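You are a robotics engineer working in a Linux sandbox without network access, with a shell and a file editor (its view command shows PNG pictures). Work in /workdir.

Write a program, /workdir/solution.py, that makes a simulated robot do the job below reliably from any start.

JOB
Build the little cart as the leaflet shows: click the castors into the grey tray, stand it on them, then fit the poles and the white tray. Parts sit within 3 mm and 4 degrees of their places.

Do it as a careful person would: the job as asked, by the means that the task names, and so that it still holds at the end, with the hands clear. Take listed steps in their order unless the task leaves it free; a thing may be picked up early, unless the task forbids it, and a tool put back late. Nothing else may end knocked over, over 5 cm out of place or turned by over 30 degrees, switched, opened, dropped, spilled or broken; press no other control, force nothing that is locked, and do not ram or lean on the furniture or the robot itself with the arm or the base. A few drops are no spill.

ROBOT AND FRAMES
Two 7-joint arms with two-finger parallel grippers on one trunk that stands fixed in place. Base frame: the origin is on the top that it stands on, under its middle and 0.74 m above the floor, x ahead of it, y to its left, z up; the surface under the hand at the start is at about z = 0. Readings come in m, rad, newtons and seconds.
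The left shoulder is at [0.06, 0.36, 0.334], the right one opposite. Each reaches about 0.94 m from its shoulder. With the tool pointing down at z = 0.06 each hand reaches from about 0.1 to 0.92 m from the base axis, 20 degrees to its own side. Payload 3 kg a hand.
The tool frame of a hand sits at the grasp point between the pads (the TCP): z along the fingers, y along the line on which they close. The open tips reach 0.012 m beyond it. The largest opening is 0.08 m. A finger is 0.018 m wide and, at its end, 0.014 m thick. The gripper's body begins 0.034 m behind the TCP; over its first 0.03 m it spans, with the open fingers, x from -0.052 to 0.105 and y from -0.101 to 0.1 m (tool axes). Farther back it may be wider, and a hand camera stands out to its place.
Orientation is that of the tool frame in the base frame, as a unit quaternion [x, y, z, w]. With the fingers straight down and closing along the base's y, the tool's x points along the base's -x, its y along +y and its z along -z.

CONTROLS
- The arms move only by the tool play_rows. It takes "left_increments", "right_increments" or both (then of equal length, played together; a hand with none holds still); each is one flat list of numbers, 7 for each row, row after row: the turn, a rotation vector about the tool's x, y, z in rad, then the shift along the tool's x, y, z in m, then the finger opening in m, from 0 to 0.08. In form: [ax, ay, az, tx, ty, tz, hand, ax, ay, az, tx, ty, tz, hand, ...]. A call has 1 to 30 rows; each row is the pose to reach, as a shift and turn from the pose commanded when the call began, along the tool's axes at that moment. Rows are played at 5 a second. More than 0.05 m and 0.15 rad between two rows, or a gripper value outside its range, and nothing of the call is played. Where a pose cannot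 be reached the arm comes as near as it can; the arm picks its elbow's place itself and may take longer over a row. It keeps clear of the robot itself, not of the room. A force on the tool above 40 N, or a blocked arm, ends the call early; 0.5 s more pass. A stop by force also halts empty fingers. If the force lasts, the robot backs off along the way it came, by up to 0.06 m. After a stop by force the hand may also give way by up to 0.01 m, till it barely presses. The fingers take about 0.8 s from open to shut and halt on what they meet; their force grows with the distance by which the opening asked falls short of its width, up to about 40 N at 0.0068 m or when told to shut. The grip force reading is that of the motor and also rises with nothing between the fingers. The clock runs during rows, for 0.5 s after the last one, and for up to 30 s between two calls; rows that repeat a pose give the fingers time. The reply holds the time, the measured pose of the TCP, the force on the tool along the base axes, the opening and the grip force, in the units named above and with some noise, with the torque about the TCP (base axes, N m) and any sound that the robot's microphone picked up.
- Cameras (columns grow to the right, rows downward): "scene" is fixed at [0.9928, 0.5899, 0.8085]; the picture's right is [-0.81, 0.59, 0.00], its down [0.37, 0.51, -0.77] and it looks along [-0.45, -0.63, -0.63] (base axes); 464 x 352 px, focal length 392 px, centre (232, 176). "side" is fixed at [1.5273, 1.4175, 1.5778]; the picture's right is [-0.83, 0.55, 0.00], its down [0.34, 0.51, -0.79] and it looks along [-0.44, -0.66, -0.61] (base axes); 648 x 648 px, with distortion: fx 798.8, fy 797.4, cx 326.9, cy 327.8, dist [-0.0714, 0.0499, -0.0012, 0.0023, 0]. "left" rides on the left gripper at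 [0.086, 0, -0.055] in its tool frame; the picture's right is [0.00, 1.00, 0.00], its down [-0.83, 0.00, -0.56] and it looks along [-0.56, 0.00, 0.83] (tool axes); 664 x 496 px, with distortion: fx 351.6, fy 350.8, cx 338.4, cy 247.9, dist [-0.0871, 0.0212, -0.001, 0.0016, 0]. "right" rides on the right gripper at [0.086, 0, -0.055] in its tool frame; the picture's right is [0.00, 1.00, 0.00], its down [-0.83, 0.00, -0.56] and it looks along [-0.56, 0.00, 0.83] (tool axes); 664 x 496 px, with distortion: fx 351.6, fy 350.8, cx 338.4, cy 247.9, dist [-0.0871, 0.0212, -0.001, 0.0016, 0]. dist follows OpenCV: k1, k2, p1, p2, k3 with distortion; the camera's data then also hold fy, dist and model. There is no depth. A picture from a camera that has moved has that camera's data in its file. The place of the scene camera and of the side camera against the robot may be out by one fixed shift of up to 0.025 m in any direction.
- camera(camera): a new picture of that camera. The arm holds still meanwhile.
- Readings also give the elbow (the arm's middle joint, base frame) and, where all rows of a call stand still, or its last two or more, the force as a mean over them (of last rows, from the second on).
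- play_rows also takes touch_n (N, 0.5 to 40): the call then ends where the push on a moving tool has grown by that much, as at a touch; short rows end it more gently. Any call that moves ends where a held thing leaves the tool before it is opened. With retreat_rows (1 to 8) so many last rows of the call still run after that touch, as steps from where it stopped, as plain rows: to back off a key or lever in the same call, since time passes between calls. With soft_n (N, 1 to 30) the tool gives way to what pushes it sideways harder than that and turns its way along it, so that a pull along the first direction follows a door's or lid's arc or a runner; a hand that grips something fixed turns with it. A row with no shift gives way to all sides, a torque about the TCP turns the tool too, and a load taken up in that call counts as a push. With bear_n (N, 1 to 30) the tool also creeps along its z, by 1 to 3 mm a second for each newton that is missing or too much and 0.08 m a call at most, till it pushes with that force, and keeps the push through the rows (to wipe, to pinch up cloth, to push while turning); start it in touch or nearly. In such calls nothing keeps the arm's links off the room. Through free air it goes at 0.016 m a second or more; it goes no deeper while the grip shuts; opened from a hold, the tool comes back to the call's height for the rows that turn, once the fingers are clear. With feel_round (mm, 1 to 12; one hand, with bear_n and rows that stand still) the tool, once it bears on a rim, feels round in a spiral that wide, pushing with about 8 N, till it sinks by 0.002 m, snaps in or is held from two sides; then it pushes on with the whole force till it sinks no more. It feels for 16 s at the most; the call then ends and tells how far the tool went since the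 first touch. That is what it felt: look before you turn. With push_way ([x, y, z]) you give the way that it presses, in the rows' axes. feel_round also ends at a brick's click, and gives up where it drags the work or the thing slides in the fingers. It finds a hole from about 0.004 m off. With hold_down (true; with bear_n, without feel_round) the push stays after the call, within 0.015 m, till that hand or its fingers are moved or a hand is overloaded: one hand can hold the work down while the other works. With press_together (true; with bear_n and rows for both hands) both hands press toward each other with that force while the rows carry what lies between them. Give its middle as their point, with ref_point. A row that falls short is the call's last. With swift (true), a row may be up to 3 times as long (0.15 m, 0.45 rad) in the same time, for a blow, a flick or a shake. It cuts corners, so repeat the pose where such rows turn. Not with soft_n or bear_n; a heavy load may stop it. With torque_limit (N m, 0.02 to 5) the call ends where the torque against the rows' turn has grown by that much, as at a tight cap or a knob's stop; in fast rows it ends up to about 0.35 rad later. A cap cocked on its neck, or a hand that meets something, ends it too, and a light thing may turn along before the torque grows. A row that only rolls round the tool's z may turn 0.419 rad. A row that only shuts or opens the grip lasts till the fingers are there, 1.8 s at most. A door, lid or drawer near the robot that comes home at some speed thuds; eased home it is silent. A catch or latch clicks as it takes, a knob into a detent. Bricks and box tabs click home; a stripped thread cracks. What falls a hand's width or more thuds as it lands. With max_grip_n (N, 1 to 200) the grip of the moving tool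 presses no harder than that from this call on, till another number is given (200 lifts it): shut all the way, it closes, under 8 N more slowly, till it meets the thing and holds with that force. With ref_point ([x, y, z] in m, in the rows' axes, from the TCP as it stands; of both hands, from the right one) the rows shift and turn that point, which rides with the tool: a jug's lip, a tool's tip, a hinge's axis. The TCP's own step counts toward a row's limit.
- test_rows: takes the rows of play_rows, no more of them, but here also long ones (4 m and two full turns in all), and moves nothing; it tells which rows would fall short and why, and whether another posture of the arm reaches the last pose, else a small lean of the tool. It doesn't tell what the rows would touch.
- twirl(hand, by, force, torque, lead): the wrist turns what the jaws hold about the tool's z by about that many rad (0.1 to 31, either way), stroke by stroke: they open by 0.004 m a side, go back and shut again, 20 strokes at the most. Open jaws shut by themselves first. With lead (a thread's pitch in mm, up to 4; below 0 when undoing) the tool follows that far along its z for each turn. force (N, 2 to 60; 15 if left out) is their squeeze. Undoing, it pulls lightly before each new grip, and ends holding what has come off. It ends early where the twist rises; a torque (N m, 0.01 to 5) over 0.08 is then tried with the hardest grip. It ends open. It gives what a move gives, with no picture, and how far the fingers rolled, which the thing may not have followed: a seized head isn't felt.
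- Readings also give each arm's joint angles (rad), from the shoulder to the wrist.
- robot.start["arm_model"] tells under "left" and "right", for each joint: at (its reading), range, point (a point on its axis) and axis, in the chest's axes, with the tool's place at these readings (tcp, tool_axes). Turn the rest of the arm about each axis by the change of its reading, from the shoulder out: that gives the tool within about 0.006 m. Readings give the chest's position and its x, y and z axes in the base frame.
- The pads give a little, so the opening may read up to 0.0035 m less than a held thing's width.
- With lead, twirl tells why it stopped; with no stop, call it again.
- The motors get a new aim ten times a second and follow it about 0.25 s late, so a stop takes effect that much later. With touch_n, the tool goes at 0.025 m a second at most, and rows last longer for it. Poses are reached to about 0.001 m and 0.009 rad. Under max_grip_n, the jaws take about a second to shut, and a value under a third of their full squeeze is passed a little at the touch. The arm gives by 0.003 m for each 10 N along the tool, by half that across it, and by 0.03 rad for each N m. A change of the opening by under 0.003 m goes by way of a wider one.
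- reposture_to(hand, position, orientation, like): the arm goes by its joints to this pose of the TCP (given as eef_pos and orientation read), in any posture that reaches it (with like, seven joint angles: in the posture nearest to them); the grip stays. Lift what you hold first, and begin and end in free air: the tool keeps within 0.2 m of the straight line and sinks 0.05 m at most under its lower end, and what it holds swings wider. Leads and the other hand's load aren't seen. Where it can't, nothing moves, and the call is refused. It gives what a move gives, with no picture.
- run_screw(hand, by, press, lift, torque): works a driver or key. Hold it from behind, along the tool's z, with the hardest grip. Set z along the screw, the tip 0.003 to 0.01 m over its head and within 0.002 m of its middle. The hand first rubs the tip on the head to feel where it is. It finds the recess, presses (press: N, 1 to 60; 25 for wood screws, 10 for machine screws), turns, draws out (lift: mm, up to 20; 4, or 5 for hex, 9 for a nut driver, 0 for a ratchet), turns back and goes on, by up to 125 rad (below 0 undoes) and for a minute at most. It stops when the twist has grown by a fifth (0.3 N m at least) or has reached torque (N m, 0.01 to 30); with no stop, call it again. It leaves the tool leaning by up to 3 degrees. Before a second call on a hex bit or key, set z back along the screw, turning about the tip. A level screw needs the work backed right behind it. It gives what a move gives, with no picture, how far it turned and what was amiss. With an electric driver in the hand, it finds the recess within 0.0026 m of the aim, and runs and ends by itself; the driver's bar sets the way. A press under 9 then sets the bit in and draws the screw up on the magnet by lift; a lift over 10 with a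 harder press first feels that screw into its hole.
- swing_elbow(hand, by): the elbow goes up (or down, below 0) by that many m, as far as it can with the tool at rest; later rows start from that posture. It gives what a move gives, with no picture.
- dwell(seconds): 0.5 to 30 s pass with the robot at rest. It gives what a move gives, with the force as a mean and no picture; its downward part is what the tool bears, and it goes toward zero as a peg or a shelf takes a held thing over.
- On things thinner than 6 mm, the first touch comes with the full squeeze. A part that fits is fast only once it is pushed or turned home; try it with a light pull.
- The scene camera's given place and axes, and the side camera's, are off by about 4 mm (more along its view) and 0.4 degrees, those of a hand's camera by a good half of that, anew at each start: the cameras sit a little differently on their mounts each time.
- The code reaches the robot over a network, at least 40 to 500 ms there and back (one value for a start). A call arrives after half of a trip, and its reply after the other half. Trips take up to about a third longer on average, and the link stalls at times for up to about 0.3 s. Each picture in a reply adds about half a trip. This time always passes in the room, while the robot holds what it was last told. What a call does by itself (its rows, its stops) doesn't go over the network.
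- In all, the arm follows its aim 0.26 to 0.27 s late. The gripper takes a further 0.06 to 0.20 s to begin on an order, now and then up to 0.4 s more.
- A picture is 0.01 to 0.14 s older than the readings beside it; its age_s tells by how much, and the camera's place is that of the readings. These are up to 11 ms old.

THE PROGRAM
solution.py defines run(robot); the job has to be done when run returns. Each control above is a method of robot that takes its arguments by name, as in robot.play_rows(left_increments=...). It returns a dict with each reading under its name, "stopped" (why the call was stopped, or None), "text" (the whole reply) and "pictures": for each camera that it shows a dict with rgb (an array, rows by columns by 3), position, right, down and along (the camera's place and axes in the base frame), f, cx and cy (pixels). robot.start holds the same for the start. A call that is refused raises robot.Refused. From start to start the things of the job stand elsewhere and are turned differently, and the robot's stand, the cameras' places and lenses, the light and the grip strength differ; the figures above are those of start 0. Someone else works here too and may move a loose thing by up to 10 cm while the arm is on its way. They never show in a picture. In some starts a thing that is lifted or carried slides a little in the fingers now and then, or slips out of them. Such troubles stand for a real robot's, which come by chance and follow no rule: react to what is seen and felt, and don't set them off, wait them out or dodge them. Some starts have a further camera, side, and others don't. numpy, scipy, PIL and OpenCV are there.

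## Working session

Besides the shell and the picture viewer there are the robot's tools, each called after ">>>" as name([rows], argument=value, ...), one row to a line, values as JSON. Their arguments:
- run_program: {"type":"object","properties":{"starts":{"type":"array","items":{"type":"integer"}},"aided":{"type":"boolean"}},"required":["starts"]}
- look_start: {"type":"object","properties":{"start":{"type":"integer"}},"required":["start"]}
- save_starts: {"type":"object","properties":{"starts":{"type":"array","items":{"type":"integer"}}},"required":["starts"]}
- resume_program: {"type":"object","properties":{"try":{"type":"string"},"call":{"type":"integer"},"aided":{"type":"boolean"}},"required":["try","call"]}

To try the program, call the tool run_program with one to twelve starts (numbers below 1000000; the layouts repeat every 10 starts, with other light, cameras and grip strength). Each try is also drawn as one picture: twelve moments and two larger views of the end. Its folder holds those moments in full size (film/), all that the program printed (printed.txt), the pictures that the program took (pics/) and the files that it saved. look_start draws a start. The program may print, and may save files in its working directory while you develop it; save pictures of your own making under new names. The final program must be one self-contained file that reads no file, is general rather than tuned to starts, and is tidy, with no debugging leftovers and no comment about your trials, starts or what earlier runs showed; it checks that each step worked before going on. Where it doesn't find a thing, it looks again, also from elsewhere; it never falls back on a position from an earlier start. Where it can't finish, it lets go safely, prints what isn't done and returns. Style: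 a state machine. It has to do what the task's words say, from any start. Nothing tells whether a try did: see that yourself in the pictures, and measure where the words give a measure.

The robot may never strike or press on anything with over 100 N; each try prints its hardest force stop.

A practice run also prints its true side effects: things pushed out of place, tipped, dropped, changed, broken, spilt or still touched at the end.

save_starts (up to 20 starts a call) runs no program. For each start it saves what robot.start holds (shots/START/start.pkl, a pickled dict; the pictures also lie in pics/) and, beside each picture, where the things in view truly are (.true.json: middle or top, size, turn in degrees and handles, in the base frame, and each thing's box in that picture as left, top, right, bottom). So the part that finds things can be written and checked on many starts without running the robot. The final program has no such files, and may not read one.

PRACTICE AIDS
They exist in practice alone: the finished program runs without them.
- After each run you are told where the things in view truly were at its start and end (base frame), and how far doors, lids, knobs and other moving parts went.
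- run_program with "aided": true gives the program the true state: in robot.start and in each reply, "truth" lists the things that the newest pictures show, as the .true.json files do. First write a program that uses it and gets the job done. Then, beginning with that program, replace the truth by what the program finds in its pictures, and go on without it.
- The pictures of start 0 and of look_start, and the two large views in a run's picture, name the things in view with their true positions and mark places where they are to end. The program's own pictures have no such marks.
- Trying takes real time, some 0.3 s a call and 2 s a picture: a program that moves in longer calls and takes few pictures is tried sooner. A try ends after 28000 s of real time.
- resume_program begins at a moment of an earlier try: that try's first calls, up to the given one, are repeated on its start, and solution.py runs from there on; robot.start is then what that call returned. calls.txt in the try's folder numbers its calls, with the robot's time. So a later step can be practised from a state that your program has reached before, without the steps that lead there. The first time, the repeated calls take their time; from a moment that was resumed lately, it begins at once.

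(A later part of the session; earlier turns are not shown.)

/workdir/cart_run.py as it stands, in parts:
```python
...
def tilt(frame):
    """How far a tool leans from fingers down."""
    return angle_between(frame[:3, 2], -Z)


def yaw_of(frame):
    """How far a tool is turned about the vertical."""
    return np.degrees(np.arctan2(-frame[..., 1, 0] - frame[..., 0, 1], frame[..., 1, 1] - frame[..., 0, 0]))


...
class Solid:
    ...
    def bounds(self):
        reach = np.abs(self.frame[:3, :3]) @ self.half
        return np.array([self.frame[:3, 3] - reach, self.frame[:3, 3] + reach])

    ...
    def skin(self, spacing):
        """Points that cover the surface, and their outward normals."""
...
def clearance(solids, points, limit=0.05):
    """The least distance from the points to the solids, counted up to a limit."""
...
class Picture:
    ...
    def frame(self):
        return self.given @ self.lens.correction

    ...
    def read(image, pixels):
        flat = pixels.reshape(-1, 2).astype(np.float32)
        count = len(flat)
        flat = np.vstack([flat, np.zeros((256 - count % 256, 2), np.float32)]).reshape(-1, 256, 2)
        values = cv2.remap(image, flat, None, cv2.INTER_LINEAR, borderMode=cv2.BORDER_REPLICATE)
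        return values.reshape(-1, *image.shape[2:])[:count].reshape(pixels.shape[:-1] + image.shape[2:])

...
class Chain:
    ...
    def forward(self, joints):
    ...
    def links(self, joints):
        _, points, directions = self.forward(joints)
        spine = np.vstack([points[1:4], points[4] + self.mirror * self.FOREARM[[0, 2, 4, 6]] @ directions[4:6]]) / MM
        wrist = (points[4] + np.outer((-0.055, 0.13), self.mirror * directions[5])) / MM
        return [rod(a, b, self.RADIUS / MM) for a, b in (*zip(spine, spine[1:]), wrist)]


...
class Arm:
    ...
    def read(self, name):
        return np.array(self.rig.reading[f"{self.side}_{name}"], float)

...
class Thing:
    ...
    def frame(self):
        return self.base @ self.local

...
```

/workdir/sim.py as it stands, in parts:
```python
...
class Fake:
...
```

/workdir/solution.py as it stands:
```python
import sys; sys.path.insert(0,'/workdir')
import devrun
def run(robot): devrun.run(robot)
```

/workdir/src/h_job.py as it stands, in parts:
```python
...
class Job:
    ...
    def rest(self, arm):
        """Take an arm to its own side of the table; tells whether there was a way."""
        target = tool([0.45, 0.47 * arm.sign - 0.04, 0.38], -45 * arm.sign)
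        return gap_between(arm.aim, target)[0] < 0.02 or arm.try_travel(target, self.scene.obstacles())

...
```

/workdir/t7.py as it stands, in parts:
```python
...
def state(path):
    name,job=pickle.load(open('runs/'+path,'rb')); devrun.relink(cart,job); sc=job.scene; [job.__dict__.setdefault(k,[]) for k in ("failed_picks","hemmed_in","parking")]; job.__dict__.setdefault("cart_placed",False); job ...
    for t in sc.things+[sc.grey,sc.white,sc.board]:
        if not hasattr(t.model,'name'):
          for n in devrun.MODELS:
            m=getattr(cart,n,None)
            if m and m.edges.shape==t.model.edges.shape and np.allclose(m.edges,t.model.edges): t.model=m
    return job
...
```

```bash
cd /workdir && cat > t82.py <<'E'
from sim import *
for run,c in (('041_start63',156),('041_start70',118),('044_start90',128)):
    job=state(f'{run}/state{c}.pkl'); a=job.right; print(run,'joints',a.joints,'elbow',a.read('elbow'),'tilt',round(tilt(a.tool)),'yaw',round(yaw_of(a.tool)))
    sc=job.scene; print(' leaflet',sc.leaflet.frame[:3,3],sc.leaflet.half,sc.leaflet.bounds.ravel())
    f=Fake(job); job.rest(a)
    for k,(h,kind,T,q) in enumerate(f.log):
        _,pts,d=a.chain.forward(q); L=a.chain.links(q)
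        if k%3==0 or kind=='swing': print('  ',kind,T[:3,3],round(tilt(T)),round(yaw_of(T)),np.round(q,2),'elbow',pts[3],'leaflet',[round(clearance([sc.leaflet],l.skin(0.02)[0],0.2),3) for l in L])
E
python t82.py; sed -n 155,162p runs/041_start63/calls.txt
```

```text
041_start63 joints [ 1.489  0.73  -0.86   2.157 -0.6   -0.024  1.51 ] elbow [ 0.145  -0.1146  0.532 ] tilt 39 yaw 0
 leaflet [ 0.1125 -0.0701  0.0964] [0.1    0.2241 0.15  ] [-0.0438 -0.2969 -0.0813  0.2687  0.1567  0.2741]
   row [0.5612 0.0124 0.113 ] 39 0 [ 1.5   0.72 -0.9   2.21 -0.62 -0.07  1.51] elbow [ 0.1419 -0.1182  0.5375] leaflet [np.float64(0.045), 0.2, 0.2, np.float64(0.166), np.float64(0.101), np.float64(0.101), np.float64(0.114)]
   row [ 0.5612 -0.0476  0.113 ] 39 0 [ 1.52  0.73 -1.01  2.33 -0.65 -0.21  1.5 ] elbow [ 0.1411 -0.1196  0.5396] leaflet [np.float64(0.045), 0.2, 0.2, np.float64(0.167), np.float64(0.104), np.float64(0.103), np.float64(0.114)]
   row [ 0.5612 -0.1076  0.113 ] 39 0 [ 1.51  0.76 -1.1   2.43 -0.67 -0.36  1.46] elbow [ 0.1475 -0.1191  0.5363] leaflet [np.float64(0.045), 0.2, np.float64(0.198), np.float64(0.166), np.float64(0.106), np.float64(0.105), np.float64(0.111)]
   row [ 0.5612 -0.1276  0.1511] 39 0 [ 1.55  0.64 -1.2   2.48 -0.77 -0.32  1.43] elbow [ 0.1413 -0.1484  0.569 ] leaflet [np.float64(0.048), 0.2, 0.2, np.float64(0.199), np.float64(0.124), np.float64(0.119), np.float64(0.124)]
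   row [ 0.5612 -0.1276  0.2083] 39 0 [ 1.69  0.4  -1.35  2.49 -0.86 -0.13  1.38] elbow [ 0.1236 -0.2117  0.6179] leaflet [np.float64(0.057), 0.2, 0.2, 0.2, np.float64(0.161), np.float64(0.14), np.float64(0.143)]
   row [ 0.5612 -0.1276  0.2656] 39 0 [ 2.12  0.18 -1.76  2.48 -0.93  0.1   1.31] elbow [ 0.1082 -0.284   0.6479] leaflet [np.float64(0.068), 0.2, 0.2, 0.2, np.float64(0.198), np.float64(0.162), np.float64(0.162)]
   row [ 0.5612 -0.1276  0.3228] 39 0 [ 2.69  0.24 -2.28  2.5  -0.51  0.19  0.93] elbow [ 0.0677 -0.2942  0.6537] leaflet [np.float64(0.075), 0.2, 0.2, 0.2, 0.2, np.float64(0.174), np.float64(0.161)]
   row [ 0.5612 -0.1276  0.38  ] 39 0 [ 2.76  0.36 -2.31  2.46 -0.11  0.31  0.58] elbow [ 0.0281 -0.2816  0.6493] leaflet [np.float64(0.077), 0.2, 0.2, 0.2, 0.2, 0.2, np.float64(0.192)]
   swing [ 0.5681 -0.2548  0.2367] 16 10 [ 1.98  0.16 -1.73  2.44 -0.08  0.53  0.15] elbow [ 0.12   -0.2933  0.648 ] leaflet [np.float64(0.068), 0.2, 0.2, 0.2, 0.2, 0.2, 0.2]
   swing [ 0.541  -0.3415  0.2128] 1 21 [ 1.19 -0.04 -1.16  2.42 -0.05  0.75 -0.28] elbow [ 0.1384 -0.3673  0.6509] leaflet [np.float64(0.072), 0.2, 0.2, 0.2, 0.2, 0.2, 0.2]
   swing [ 0.513  -0.4266  0.2875] 6 33 [ 0.41 -0.23 -0.58  2.41 -0.03  0.97 -0.72] elbow [ 0.073  -0.4037  0.6574] leaflet [np.float64(0.084), 0.2, 0.2, 0.2, 0.2, 0.2, 0.2]
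   swing [ 0.45 -0.51  0.38] 0 45 [-0.37 -0.43 -0.    2.39 -0.    1.18 -1.15] elbow [ 0.0069 -0.3397  0.6556] leaflet [np.float64(0.077), 0.2, 0.2, 0.2, 0.2, 0.2, 0.2]
   swing [ 0.45 -0.51  0.38] 0 45 [-0.37 -0.43 -0.    2.39 -0.    1.18 -1.15] elbow [ 0.0069 -0.3397  0.6556] leaflet [np.float64(0.077), 0.2, 0.2, 0.2, 0.2, 0.2, 0.2]
041_start70 joints [ 1.543  0.684 -0.817  2.08  -1.482  0.342 -0.653] elbow [ 0.1263 -0.119   0.5401] tilt 55 yaw 173
 leaflet [ 0.1293 -0.0627  0.0964] [0.1    0.2263 0.15  ] [-0.0308 -0.2942 -0.0813  0.2895  0.1688  0.2741]
   row [0.5396 0.0202 0.1171] 55 173 [ 1.56  0.67 -0.85  2.12 -1.56  0.32 -0.59] elbow [ 0.1256 -0.122   0.5481] leaflet [np.float64(0.054), 0.2, 0.2, np.float64(0.172), np.float64(0.102), np.float64(0.101), np.float64(0.108)]
   row [ 0.5396 -0.0398  0.1171] 55 173 [ 1.57  0.63 -0.93  2.21 -1.83  0.29 -0.37] elbow [ 0.1266 -0.1337  0.5601] leaflet [np.float64(0.055), 0.2, 0.2, np.float64(0.183), np.float64(0.124), np.float64(0.124), np.float64(0.134)]
   row [ 0.5396 -0.0998  0.1171] 55 173 [ 1.52  0.56 -0.95  2.3  -2.12  0.31 -0.16] elbow [ 0.1369 -0.1541  0.5758] leaflet [np.float64(0.057), 0.2, 0.2, np.float64(0.199), np.float64(0.147), np.float64(0.148), np.float64(0.159)]
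   row [ 0.5396 -0.1198  0.1553] 55 173 [ 1.6   0.44 -1.08  2.36 -2.13  0.31 -0.26] elbow [ 0.1282 -0.1873  0.6029] leaflet [np.float64(0.061), 0.2, 0.2, 0.2, np.float64(0.165), np.float64(0.161), np.float64(0.164)]
   row [ 0.5396 -0.1198  0.2126] 55 173 [ 1.84  0.27 -1.36  2.42 -1.94  0.33 -0.58] elbow [ 0.1101 -0.2395  0.6336] leaflet [np.float64(0.069), 0.2, 0.2, 0.2, np.float64(0.182), np.float64(0.161), np.float64(0.152)]
   row [ 0.5396 -0.1198  0.2699] 55 173 [ 2.3   0.29 -1.85  2.45 -1.72  0.26 -0.86] elbow [ 0.0736 -0.2562  0.6435] leaflet [np.float64(0.075), 0.2, 0.2, 0.2, np.float64(0.194), np.float64(0.161), np.float64(0.148)]
   row [ 0.5396 -0.1198  0.3272] 55 173 [ 2.51  0.42 -2.11  2.49 -1.34  0.15 -1.23] elbow [ 0.0297 -0.2491  0.6398] leaflet [np.float64(0.076), 0.2, 0.2, 0.2, np.float64(0.198), np.float64(0.154), np.float64(0.151)]
   row [ 0.5396 -0.1198  0.3845] 55 173 [ 2.72  0.47 -2.31  2.52 -0.95  0.19 -1.65] elbow [ 0.0001 -0.2664  0.6412] leaflet [np.float64(0.081), 0.2, 0.2, 0.2, 0.2, np.float64(0.156), np.float64(0.16)]
   row [ 0.5396 -0.1198  0.4418] 55 173 [ 2.77  0.56 -2.34  2.5  -0.5   0.25 -2.06] elbow [-0.0298 -0.2619  0.6324] leaflet [np.float64(0.079), 0.2, 0.2, 0.2, 0.2, np.float64(0.176), np.float64(0.165)]
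   swing [ 0.5893 -0.2694  0.2861] 30 138 [ 2.    0.34 -1.77  2.37 -0.23  0.6  -1.98] elbow [ 0.0962 -0.2444  0.6375] leaflet [np.float64(0.069), 0.2, 0.2, 0.2, 0.2, 0.2, 0.2]
   swing [ 0.5633 -0.3662  0.2337] 11 105 [ 1.21  0.08 -1.18  2.3  -0.15  0.88 -1.7 ] elbow [ 0.1512 -0.3344  0.6467] leaflet [np.float64(0.074), 0.2, 0.2, 0.2, 0.2, 0.2, 0.2]
   swing [ 0.5318 -0.4479  0.3334] 5 75 [ 0.42 -0.18 -0.59  2.22 -0.08  1.16 -1.43] elbow [ 0.0874 -0.3979  0.6573] leaflet [np.float64(0.088), 0.2, 0.2, 0.2, 0.2, 0.2, 0.2]
   swing [ 0.45 -0.51  0.48] 0 45 [-0.37 -0.45  0.    2.15 -0.    1.44 -1.15] elbow [ 0.0021 -0.3375  0.6547] leaflet [np.float64(0.082), 0.2, 0.2, 0.2, 0.2, 0.2, 0.2]
   swing [ 0.45 -0.51  0.46] 0 45 [-0.37 -0.45  0.    2.2  -0.    1.39 -1.15] elbow [ 0.001  -0.3371  0.6545] leaflet [np.float64(0.082), 0.2, 0.2, 0.2, 0.2, 0.2, 0.2]
   swing [ 0.45 -0.51  0.42] 0 45 [-0.37 -0.45  0.    2.3  -0.    1.29 -1.15] elbow [ 0.0017 -0.3374  0.6547] leaflet [np.float64(0.082), 0.2, 0.2, 0.2, 0.2, 0.2, 0.2]
   swing [ 0.45 -0.51  0.38] 0 45 [-0.37 -0.43  0.    2.39 -0.    1.18 -1.15] elbow [ 0.0069 -0.3394  0.6557] leaflet [np.float64(0.083), 0.2, 0.2, 0.2, 0.2, 0.2, 0.2]
044_start90 joints [ 1.592  0.721 -0.894  2.164 -0.607  0.106  1.656] elbow [ 0.1173 -0.1107  0.5355] tilt 40 yaw -7
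 leaflet [ 0.1276 -0.066   0.0964] [0.1   0.226 0.15 ] [-0.0247 -0.292  -0.0813  0.28    0.16    0.2741]
   row [0.5397 0.0218 0.1152] 40 -7 [ 1.61  0.71 -0.94  2.22 -0.63  0.06  1.66] elbow [ 0.1172 -0.1138  0.5408] leaflet [np.float64(0.054), 0.2, 0.2, np.float64(0.157), np.float64(0.071), np.float64(0.067), np.float64(0.082)]
   row [ 0.5397 -0.0382  0.1152] 40 -7 [ 1.65  0.73 -1.06  2.35 -0.68 -0.09  1.68] elbow [ 0.1123 -0.1145  0.5429] leaflet [np.float64(0.054), 0.2, 0.2, np.float64(0.155), np.float64(0.072), np.float64(0.068), np.float64(0.083)]
   row [ 0.5397 -0.0982  0.1152] 40 -7 [ 1.66  0.78 -1.17  2.46 -0.71 -0.25  1.66] elbow [ 0.1128 -0.1093  0.5365] leaflet [np.float64(0.053), 0.2, 0.2, np.float64(0.148), np.float64(0.071), np.float64(0.069), np.float64(0.082)]
   row [ 0.5397 -0.1182  0.1531] 40 -7 [ 1.72  0.66 -1.28  2.51 -0.78 -0.21  1.61] elbow [ 0.1076 -0.1384  0.5691] leaflet [np.float64(0.056), 0.2, 0.2, np.float64(0.184), np.float64(0.095), np.float64(0.084), np.float64(0.092)]
   row [ 0.5397 -0.1182  0.2098] 40 -7 [ 1.9   0.44 -1.47  2.52 -0.84 -0.03  1.53] elbow [ 0.0926 -0.1996  0.6166] leaflet [np.float64(0.066), 0.2, 0.2, 0.2, np.float64(0.142), np.float64(0.105), np.float64(0.108)]
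   row [ 0.5397 -0.1182  0.2665] 40 -7 [ 2.31  0.28 -1.87  2.52 -0.84  0.16  1.41] elbow [ 0.0762 -0.261   0.6448] leaflet [np.float64(0.077), 0.2, 0.2, 0.2, np.float64(0.181), np.float64(0.126), np.float64(0.125)]
   row [ 0.5397 -0.1182  0.3233] 40 -7 [ 2.7   0.32 -2.23  2.52 -0.55  0.27  1.13] elbow [ 0.0419 -0.2793  0.65  ] leaflet [np.float64(0.084), 0.2, 0.2, 0.2, 0.2, np.float64(0.144), np.float64(0.133)]
   row [ 0.5397 -0.1182  0.38  ] 40 -7 [ 2.76  0.44 -2.27  2.48 -0.19  0.37  0.81] elbow [ 0.0042 -0.2695  0.6428] leaflet [np.float64(0.084), 0.2, 0.2, 0.2, 0.2, np.float64(0.178), np.float64(0.162)]
   swing [ 0.5534 -0.2537  0.2283] 19 5 [ 1.98  0.22 -1.7   2.46 -0.14  0.58  0.32] elbow [ 0.1121 -0.2741  0.6448] leaflet [np.float64(0.074), 0.2, 0.2, 0.2, 0.2, np.float64(0.197), np.float64(0.189)]
   swing [ 0.5282 -0.3403  0.1992] 6 17 [ 1.2   0.   -1.14  2.43 -0.1   0.78 -0.17] elbow [ 0.1428 -0.3542  0.6499] leaflet [np.float64(0.079), 0.2, 0.2, 0.2, 0.2, 0.2, 0.2]
   swing [ 0.5074 -0.4239  0.2771] 6 32 [ 0.41 -0.21 -0.57  2.41 -0.05  0.98 -0.66] elbow [ 0.0789 -0.4003  0.6576] leaflet [np.float64(0.091), 0.2, 0.2, 0.2, 0.2, 0.2, 0.2]
   swing [ 0.45 -0.51  0.38] 0 45 [-0.37 -0.43  0.    2.39  0.    1.18 -1.15] elbow [ 0.007  -0.3397  0.6557] leaflet [np.float64(0.085), 0.2, 0.2, 0.2, 0.2, 0.2, 0.2]
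   swing [ 0.45 -0.51  0.38] 0 45 [-0.37 -0.43  0.    2.39  0.    1.18 -1.15] elbow [ 0.007  -0.3397  0.6557] leaflet [np.float64(0.085), 0.2, 0.2, 0.2, 0.2, 0.2, 0.2]
155 419.7 s play_rows
156 421.3 s play_rows
157 426.8 s play_rows
158 429.4 s reposture_to
159 431.8 s reposture_to
160 434.1 s reposture_to
161 436.5 s reposture_to
162 437.7 s reposture_to
```

```bash
cd /workdir; ls; wc -l src/*.py; cat go.sh final.sh build.sh
```

```text
__pycache__
build.sh
bundle.py
cart.py
cart_run.py
dev.py
devrig.py
devrun.py
drops
e1.py
e10.py
e2.py
e3.py
e4.py
e5.py
e6.py
e7.py
e8.py
e9.py
ed.py
exp_full.py
final.sh
go.sh
heat.py
last.sh
lint.py
lst.py
mont.py
off.py
pics
runs
setbacks
shots
sim.py
slips.py
solution.py
src
st.sh
start0
t1.py
t10.py
t11.py
t12.py
t13.py
t14.py
t15.py
t16.py
t17.py
t18.py
t19.py
t2.py
t20.py
t21.py
t22.py
t23.py
t24.py
t25.py
t26.py
t27.py
t28.py
t29.py
t3.py
t30.py
t31.py
t32.py
t33.py
t34.py
t35.py
t36.py
t37.py
t38.py
t39.py
t4.py
t40.py
t41.py
t42.py
t43.py
t44.py
t45.py
t46.py
t47.py
t48.py
t49.py
t5.py
t50.py
t51.py
t52.py
t53.py
t54.py
t55.py
t56.py
t57.py
t58.py
t59.py
t6.py
t60.py
t61.py
t62.py
t63.py
t64.py
t65.py
t66.py
t67.py
t68.py
t69.py
t7.py
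t70.py
t71.py
t72.py
t73.py
t74.py
t75.py
t76.py
t77.py
t78.py
t79.py
t8.py
t80.py
t81.py
t82.py
t9.py
tr.sh
v
   225 src/a_geometry.py
   211 src/b_models.py
   259 src/c_pictures.py
   365 src/d_search.py
   424 src/e_arms.py
   332 src/f_scene.py
   306 src/g_planning.py
   576 src/h_job.py
  2698 total
# go.sh [statefile]: freeze the sources and write a dev solution.py
cd /workdir; sh build.sh; python -c "import cart" && cp cart.py cart_run.py
if [ -n "$1" ]; then printf "import sys; sys.path.insert(0,'/workdir')\nimport devrun\ndef run(robot): devrun.resume(robot,'/workdir/runs/$1')\n" > solution.py
else printf "import sys; sys.path.insert(0,'/workdir')\nimport devrun\ndef run(robot): devrun.run(robot)\n" > solution.py; fi
cd /workdir; cat src/*.py | grep -v '# dev$' > final.tmp && python -c "import ast;ast.parse(open('final.tmp').read())" && mv final.tmp solution.py
cd /workdir; cat src/*.py > cart.$$.tmp && mv cart.$$.tmp cart.py
```

```bash
cd /workdir; cat src/g_planning.py
```

```text
# ---------------------------------------------------------------------------- planning

# A grasp is the tool's pose in the frame of a part; a rough one will only do to bring the part to
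# where it is taken anew.  A seat is a pose of the part on a carrier (None for the table or the
# air), how deep it goes in, and the force that tells it is home.
Grasp = namedtuple("Grasp", "frame opening width cost rough", defaults=(False,))
Seat = namedtuple("Seat", "carrier local depth force cost", defaults=(0.0, 3.0, 0.0))
Plan = namedtuple("Plan", "grasp seat")

HOVER = 0.025
LIFT = 0.045


def seat_frame(seat):
    return seat.local if seat.carrier is None else seat.carrier.frame @ seat.local


def attitude(grasp):
    return tuple(grasp.frame[:3, :3].round(2).ravel())


def among(frame, others):
    """Whether a pose is much the same as one of the others."""
    return any((np.array(gap_between(frame, other)) < (0.03, 15)).all() for other in others)


def hover(seat, grasp):
    """The tool's pose with the part a little above its seat."""
    return shifted(seat_frame(seat) @ grasp.frame, (seat.depth + HOVER) * Z)


def withdrawn(frame, distance):
    """A tool pose drawn back from a grasp, as nearly straight up as the open fingers allow."""
    slope = frame[2, 1]
    return shifted(frame, distance * unit(Z - slope * frame[:3, 1] - slope ** 2 * frame[:3, 2]))


def spun(frame, step):
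    """The pose turned about the vertical through its origin, all the way round."""
    return [pose(frame[:3, 3], turn(Z, yaw) @ frame[:3, :3]) for yaw in range(0, 360, step)]


def castor_grasps():
    """By the faces of the wheel from all round, or by the tread beside the stem.

    Those are shunned from which the camera sees the wheel alone, and not how the stem points.
    """
    grasps = []
    for angle, side in itertools.product(range(-170, 181, 10), (0, 180)):
        by_faces = pose(rotation=turn(Y, angle) @ turn(Z, side))
        blind = 2.0 * (angle_between(apply(by_faces, CAMERA_AT), -Z) < 30)
        grasps += [Grasp(by_faces @ pose(0.005 * Z), 0.056, WHEEL_WIDTH, blind),
                   Grasp(by_faces @ pose(-0.002 * Z), 0.056, WHEEL_WIDTH, blind + 0.3),
                   Grasp(by_faces @ pose(-0.006 * Z), 0.044, WHEEL_WIDTH, blind + 1)]
        if abs(angle) <= 90:
            by_tread = pose(rotation=turn(X, angle) @ turn(Z, side + 90)) @ pose(-0.005 * Z)
            grasps.append(Grasp(by_tread, 0.068, 0.0445, 4.0))
    return grasps


def castor_pinches():
    """Rough grasps with the fingertips: askew by the faces, or across the wheel in any direction."""
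    skin = skin_of(CASTOR.solids + [TAB], 0.003)

    def pinch(frame, cost):
        points = apply(inverse(frame), skin)
        met = points[(np.abs(points[:, 0]) < 0.009) & (points[:, 2] < 0.012), 1]
        width = np.ptp(met)
        return Grasp(frame @ pose((met.min() + width / 2) * Y), round(width + 0.014, 3), min(width, 0.047), cost, True)

    grasps = []
    for angle, side in itertools.product(range(0, 360, 15), (0, 180)):
        for (axis, back), skew in itertools.product(((X, 0.01), (Z, 0.005)), (-20, 20)):
            grasps.append(pinch(pose(rotation=turn(Y, angle) @ turn(Z, side) @ turn(axis, skew)) @ pose(-back * Z), 6))
        for roll, skew in itertools.product(range(-90, 91, 15), (0, -18, 18)):
            across = pose(rotation=turn(Y, angle) @ turn(X, roll) @ turn(Z, side + 90) @ turn(X, skew))
            back = 0.007 + 0.009 * np.sin(np.radians(roll)) ** 2
            grasps.append(pinch(across @ pose(-back * Z), 5 + abs(skew) / 6))
    return [grasp for grasp in grasps if grasp.opening < 0.068]


def pole_grasps():
    """Near an end: from beyond it, or aslant from the pole's x, which is up when it lies; else roughly, farther in."""
    grasps = []
    for end in (0, 180):
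        near_end = pose(rotation=turn(X, end)) @ pose((POLE_LENGTH / 2 - 0.021) * Z)
        grasps += [Grasp(frame @ pose(rotation=DOWN), 0.036, 2 * POLE_RADIUS, 0.0) for frame in spun(near_end, 30)]
        for inward, roll, lean, side in itertools.product((0, 0.045), (0, -15, 15), range(-30, 31, 15), (0, 180)):
            aslant = pose(-inward * Z, turn(Z, roll) @ turn(Y, 90 + lean) @ DOWN @ turn(Z, side))
            back = 0.007 + 0.00014 * abs(lean)
            grasps.append(Grasp(near_end @ aslant @ pose(-back * Z), 0.03, 2 * POLE_RADIUS,
                                1 + (abs(lean) + abs(roll)) / 30, bool(inward) or lean > 0))
    return grasps


def tray_grasps(tray):
    """By a long wall from the open side, best in its middle and square to it; or roughly, by a rib on the belly."""
    grasps = []
    for side, yaw in itertools.product((-1, 1), (0, 180)):
        for along, lean in itertools.product((0, -0.04, 0.04), (0, -25, 25)):
            depth = 0.002 if lean else 0.005
            wall = pose([along, side * WALL_Y, tray.rim - depth], turn(Y, lean) @ turn(Z, yaw) @ DOWN)
            grasps.append(Grasp(wall, 0.036, 0.0035, 100 * abs(along) + abs(lean) / 5))
        for along in (0, -0.008, 0.008):
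            rib = pose([along, side * RIB_Y, -tray.height - 0.0015], turn(Z, yaw))
            grasps.append(Grasp(rib, 0.03, 0.004, 30 * abs(along), True))
    return grasps


GRASPS = {"castor": castor_grasps() + castor_pinches(), "pole": pole_grasps(),
          "grey tray": tray_grasps(GREY_TRAY), "white tray": tray_grasps(WHITE_TRAY)}


class Planner:
    """Chooses a grasp and a seat for a part so that the hand has room at both and gets there.

    The seats come in tiers.  The first holds those where the part is to end; from a seat of a
    later tier it has to be taken anew, for a seat of an earlier one.  The later seats of a tray
    are in the air, and there it is the other hand that takes it.
    """

    MOST_ROUTES = 40
    MOST_ROUGH_GRASPS = 120

    def __init__(self, scene, arm, part, tiers=(), shunned=(), left_out=()):
        self.arm, self.neighbour, self.tiers, self.shunned = arm, arm.other.bulk, tiers, shunned
        self.hands_over = part in scene.trays and len(tiers) > 1
        self.most_tilt = {"castor": 72, "pole": 95}.get(part.kind, 106)
        self.own = [solid.moved(inverse(part.frame)) for solid in scene.whole(part)]
        self.around = scene.obstacles(part, *left_out)
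        self.roofs = [] if part in scene.trays else scene.screens(part, *scene.with_riders(scene.board, *left_out))
        self.hands, self.tables = {}, []
        grasps = GRASPS[part.kind]
        if part not in scene.trays:
            rough = self.roomy([] if part.holder else [grasp for grasp in grasps if grasp.rough], part.frame)
            grasps = [grasp for grasp in grasps if not grasp.rough] + rough[:self.MOST_ROUGH_GRASPS]
        self.grasps = [g for g in grasps if clearance(self.own, apply(g.frame, self.hand(g)), 0.01) > 0.0005]

    def successor(self):
        """The planner for the hand that takes the part anew."""
        twin = copy.copy(self)
        if self.hands_over:
            twin.arm, twin.neighbour = self.arm.other, []
        return twin

    def hand(self, grasp):
        if grasp.opening not in self.hands:
            self.hands[grasp.opening] = hand_points(grasp.opening)
        return self.hands[grasp.opening]

    def strain(self, grasp, frame):
        """A cost that grows as the open hand leans or gets less room, with the part at this pose."""
        frame = frame @ grasp.frame
        if -frame[2, 2] < np.cos(np.radians(self.most_tilt)):
            return np.inf
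        room = clearance(self.around, apply(frame, self.hand(grasp)), 0.014)
        return np.inf if room < 0.0015 else ((0.014 - room) / 0.009) ** 2 + (tilt(frame) / 45) ** 2

    def roomy(self, grasps, start):
        """Those of the grasps for which there is room at a start pose, the cheapest first."""
        costs = np.array([grasp.cost + self.strain(grasp, start) for grasp in grasps])
        return [grasps[k] for k in np.argsort(costs)[:np.isfinite(costs).sum()]]

    def table(self, tier):
        """For the seats of a tier: the strains by seat and grasp, and the cost of going on from each seat."""
        while len(self.tables) <= tier:
            seats = self.tiers[len(self.tables)]
            strains = [self.strain(grasp, frame) for frame in map(seat_frame, seats) for grasp in self.grasps]
            strains = np.reshape(strains, (len(seats), len(self.grasps)))
            onward = np.array([seat.cost for seat in seats], float)
            if self.tables:
                ends = np.vstack([earlier + cost[:, None] for earlier, cost in self.tables]).min(0, initial=np.inf)
                onward += 2 + (strains + ends + [grasp.cost for grasp in self.grasps]).min(1, initial=np.inf)
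            self.tables.append((strains, onward))
        return self.tables[tier]

    def way_out(self, start, grasp):
        """The shifts that lift the part, after drawing it out from under what is over it; or None."""
        def covered(slide):
            return hidden(self.roofs, start[:3, 3] + slide + 10 * Z, skin + slide + 0.005 * Z, -0.001).any()

        skin = apply(start, skin_of(self.own, 0.014))
        if not covered(0 * X):
            return [LIFT * Z]
        points = np.vstack([skin, apply(start @ grasp.frame, self.hand(grasp))])
        least = min(clearance(self.around, points + 0.003 * Z), 0.003) - 0.001
        for far, yaw in itertools.product(np.arange(0.03, 0.19, 0.03), heading(start[:3, 2]) + np.arange(0, 360, 45)):
            slide = far * turn(Z, yaw) @ X
            swept = points + 0.003 * Z + np.outer(np.linspace(0, 1, int(far / 0.01)), slide)[:, None]
            if not covered(slide * (1 - 0.012 / far)) and clearance(self.around, swept) > least:
                return [0.003 * Z, slide, LIFT * Z]
        return None

    def approach(self, start, grasp):
        """The tool's pose and the joint angles once the part is lifted, or None if the arm does not get to it."""
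        arm = self.arm
        if start is None:
            return arm.aim, arm.joints
        there = start @ grasp.frame
        if among(there, self.shunned):
            return None
        shifts = self.way_out(start, grasp)
        if shifts is None:
            return None
        then = [there] + [shifted(there, way) for way in np.cumsum(shifts, axis=0)]
        solids = self.around + self.neighbour + [solid.moved(start) for solid in self.own]
        route = Router(arm.chain, self.hand(grasp), solids).route(arm.aim, arm.joints, withdrawn(there, LIFT), then)
        return route and (then[-1], route.joints)

    def within_reach(self, start):
        """The grasps to which the arm gets at a start pose: the cheapest first, one for each attitude of the hand."""
        seen = set()
        for grasp in self.roomy(self.grasps, start):
            if attitude(grasp) not in seen and self.approach(start, grasp):
                yield grasp
            seen.add(attitude(grasp))

    def carry(self, lifted, joints, grasp, seat, may_swing=True):
        """The route on which the part gets over its seat, or None."""
        load = hand_points(grasp.width, [solid.moved(inverse(grasp.frame)) for solid in self.own])
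        router = Router(self.arm.chain, load, self.around + self.neighbour, True)
        return router.route(lifted, joints, hover(seat, grasp), [seat_frame(seat) @ grasp.frame], may_swing=may_swing)

    def suits(self, grasp, tier):
        last = tier == len(self.tiers) - 1
        return grasp.rough == last if self.hands_over else last or not grasp.rough

    def options(self, tier, start, held):
        """The pairs of grasp and seat in a tier that leave the hand room, the cheapest first."""
        seats, grasps = self.tiers[tier], [held] if held else self.grasps
        first = [np.inf if not self.suits(grasp, tier) else 0.0 if held else grasp.cost + self.strain(grasp, start)
                 for grasp in grasps]
        if not seats or np.isinf(first).all():
            return []
        frames = np.array([grasp.frame for grasp in grasps])
        if held:
            picks = self.arm.aim[None]
            onward = self.table(tier)[1] if tier else np.array([seat.cost for seat in seats])
            costs = np.array([[self.strain(held, seat_frame(seat))] for seat in seats])
        else:
            picks, (strains, onward) = start @ frames, self.table(tier)
            costs = strains + first
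        puts = np.array([seat_frame(seat) for seat in seats])[:, None] @ frames
        turns = np.abs(wrapped(yaw_of(picks) - yaw_of(self.arm.aim))) + np.abs(wrapped(yaw_of(puts) - yaw_of(picks)))
        costs = costs + onward[:, None] + turns / 900
        order = np.argsort(costs, axis=None)[:np.isfinite(costs).sum()]
        return [Plan(grasps[g], seats[s]) for s, g in zip(*np.unravel_index(order, costs.shape))]

    def choose(self, start=None, held=None, tiers=None):
        """The best plan for the part, which lies at a start pose or is held by a grasp; or None.

        A plan in which the arm has to swing the part round by its joints is the last resort of its tier.
        """
        approaches = {}
        for tier in range(len(self.tiers) if tiers is None else tiers):
            refused, dead_ends, last_resort = set(), set(), None
            for grasp, seat in self.options(tier, start, held):
                way = attitude(grasp)
                if way not in approaches:
                    approaches[way] = self.approach(start, grasp)
                if not approaches[way] or (way, id(seat)) in refused or id(seat) in dead_ends:
                    continue
                route = self.carry(*approaches[way], grasp, seat, last_resort is None)
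                refused.add((way, id(seat)))
                if route and tier and not self.successor().choose(seat_frame(seat), tiers=tier):
                    dead_ends.add(id(seat))
                elif route and route.stops:
                    last_resort = Plan(grasp, seat)
                elif route:
                    return Plan(grasp, seat)
                if len(refused) + 3 * len(dead_ends) > self.MOST_ROUTES:
                    break
            if last_resort:
                return last_resort
        return None


def clearings(scene, arm, part):
    """The trays that keep a hand from a part, each with seats on the table where it would not; the best first."""
    def hinders(tray, points):
        return clearance(scene.whole(tray), points) < 0.01

    def keeps_off(tray, frame, points):
        return clearance(scene.whole(tray), apply(tray.frame @ inverse(frame), points), 0.03) > 0.022

    trays = [tray for tray in scene.trays if not hidden(tray.solids[:1], part.centre - Z, part.centre[None])[0]]
    planner, upward = Planner(scene, arm, part, left_out=trays), np.outer(np.arange(0, 0.2, 0.04), Z)[:, None]
    over_part, found = skin_of(part.solids, 0.014) + upward[1:], []
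    hands = [(grasp.cost / 4, apply(part.frame @ grasp.frame, planner.hand(grasp)[::3]) + upward)
             for grasp in itertools.islice(planner.within_reach(part.frame), 24)]
    for tray in trays:
        spaces = [(cost + 4 * any(hinders(other, hand) for other in trays if other is not tray), hand)
                  for cost, hand in hands if hinders(tray, hand) or hinders(tray, over_part)]
        stances = spun(pose(tray.centre * Z, axes(Z * np.sign(tray.frame[2, 2]), tray.frame[:3, 0])), 30)
        seats = []
        for frame, cost in scene.table_seats(tray, stances[:4] + stances[-3:], tray.centre, 5, 200) if spaces else ():
            freed = [extra for extra, hand in spaces if keeps_off(tray, frame, hand)]
            if freed:
                cost += min(freed) + 3 * (1 - len(freed) / len(spaces))
                cost += 3 * (not keeps_off(tray, frame, over_part)) + gap_between(frame, tray.frame)[1] / 90
                seats.append(Seat(None, frame, cost=cost))
        if seats:
            found.append((tray, sorted(seats, key=lambda seat: seat.cost)[:30]))
    return sorted(found, key=lambda clearing: clearing[1][0].cost)
```

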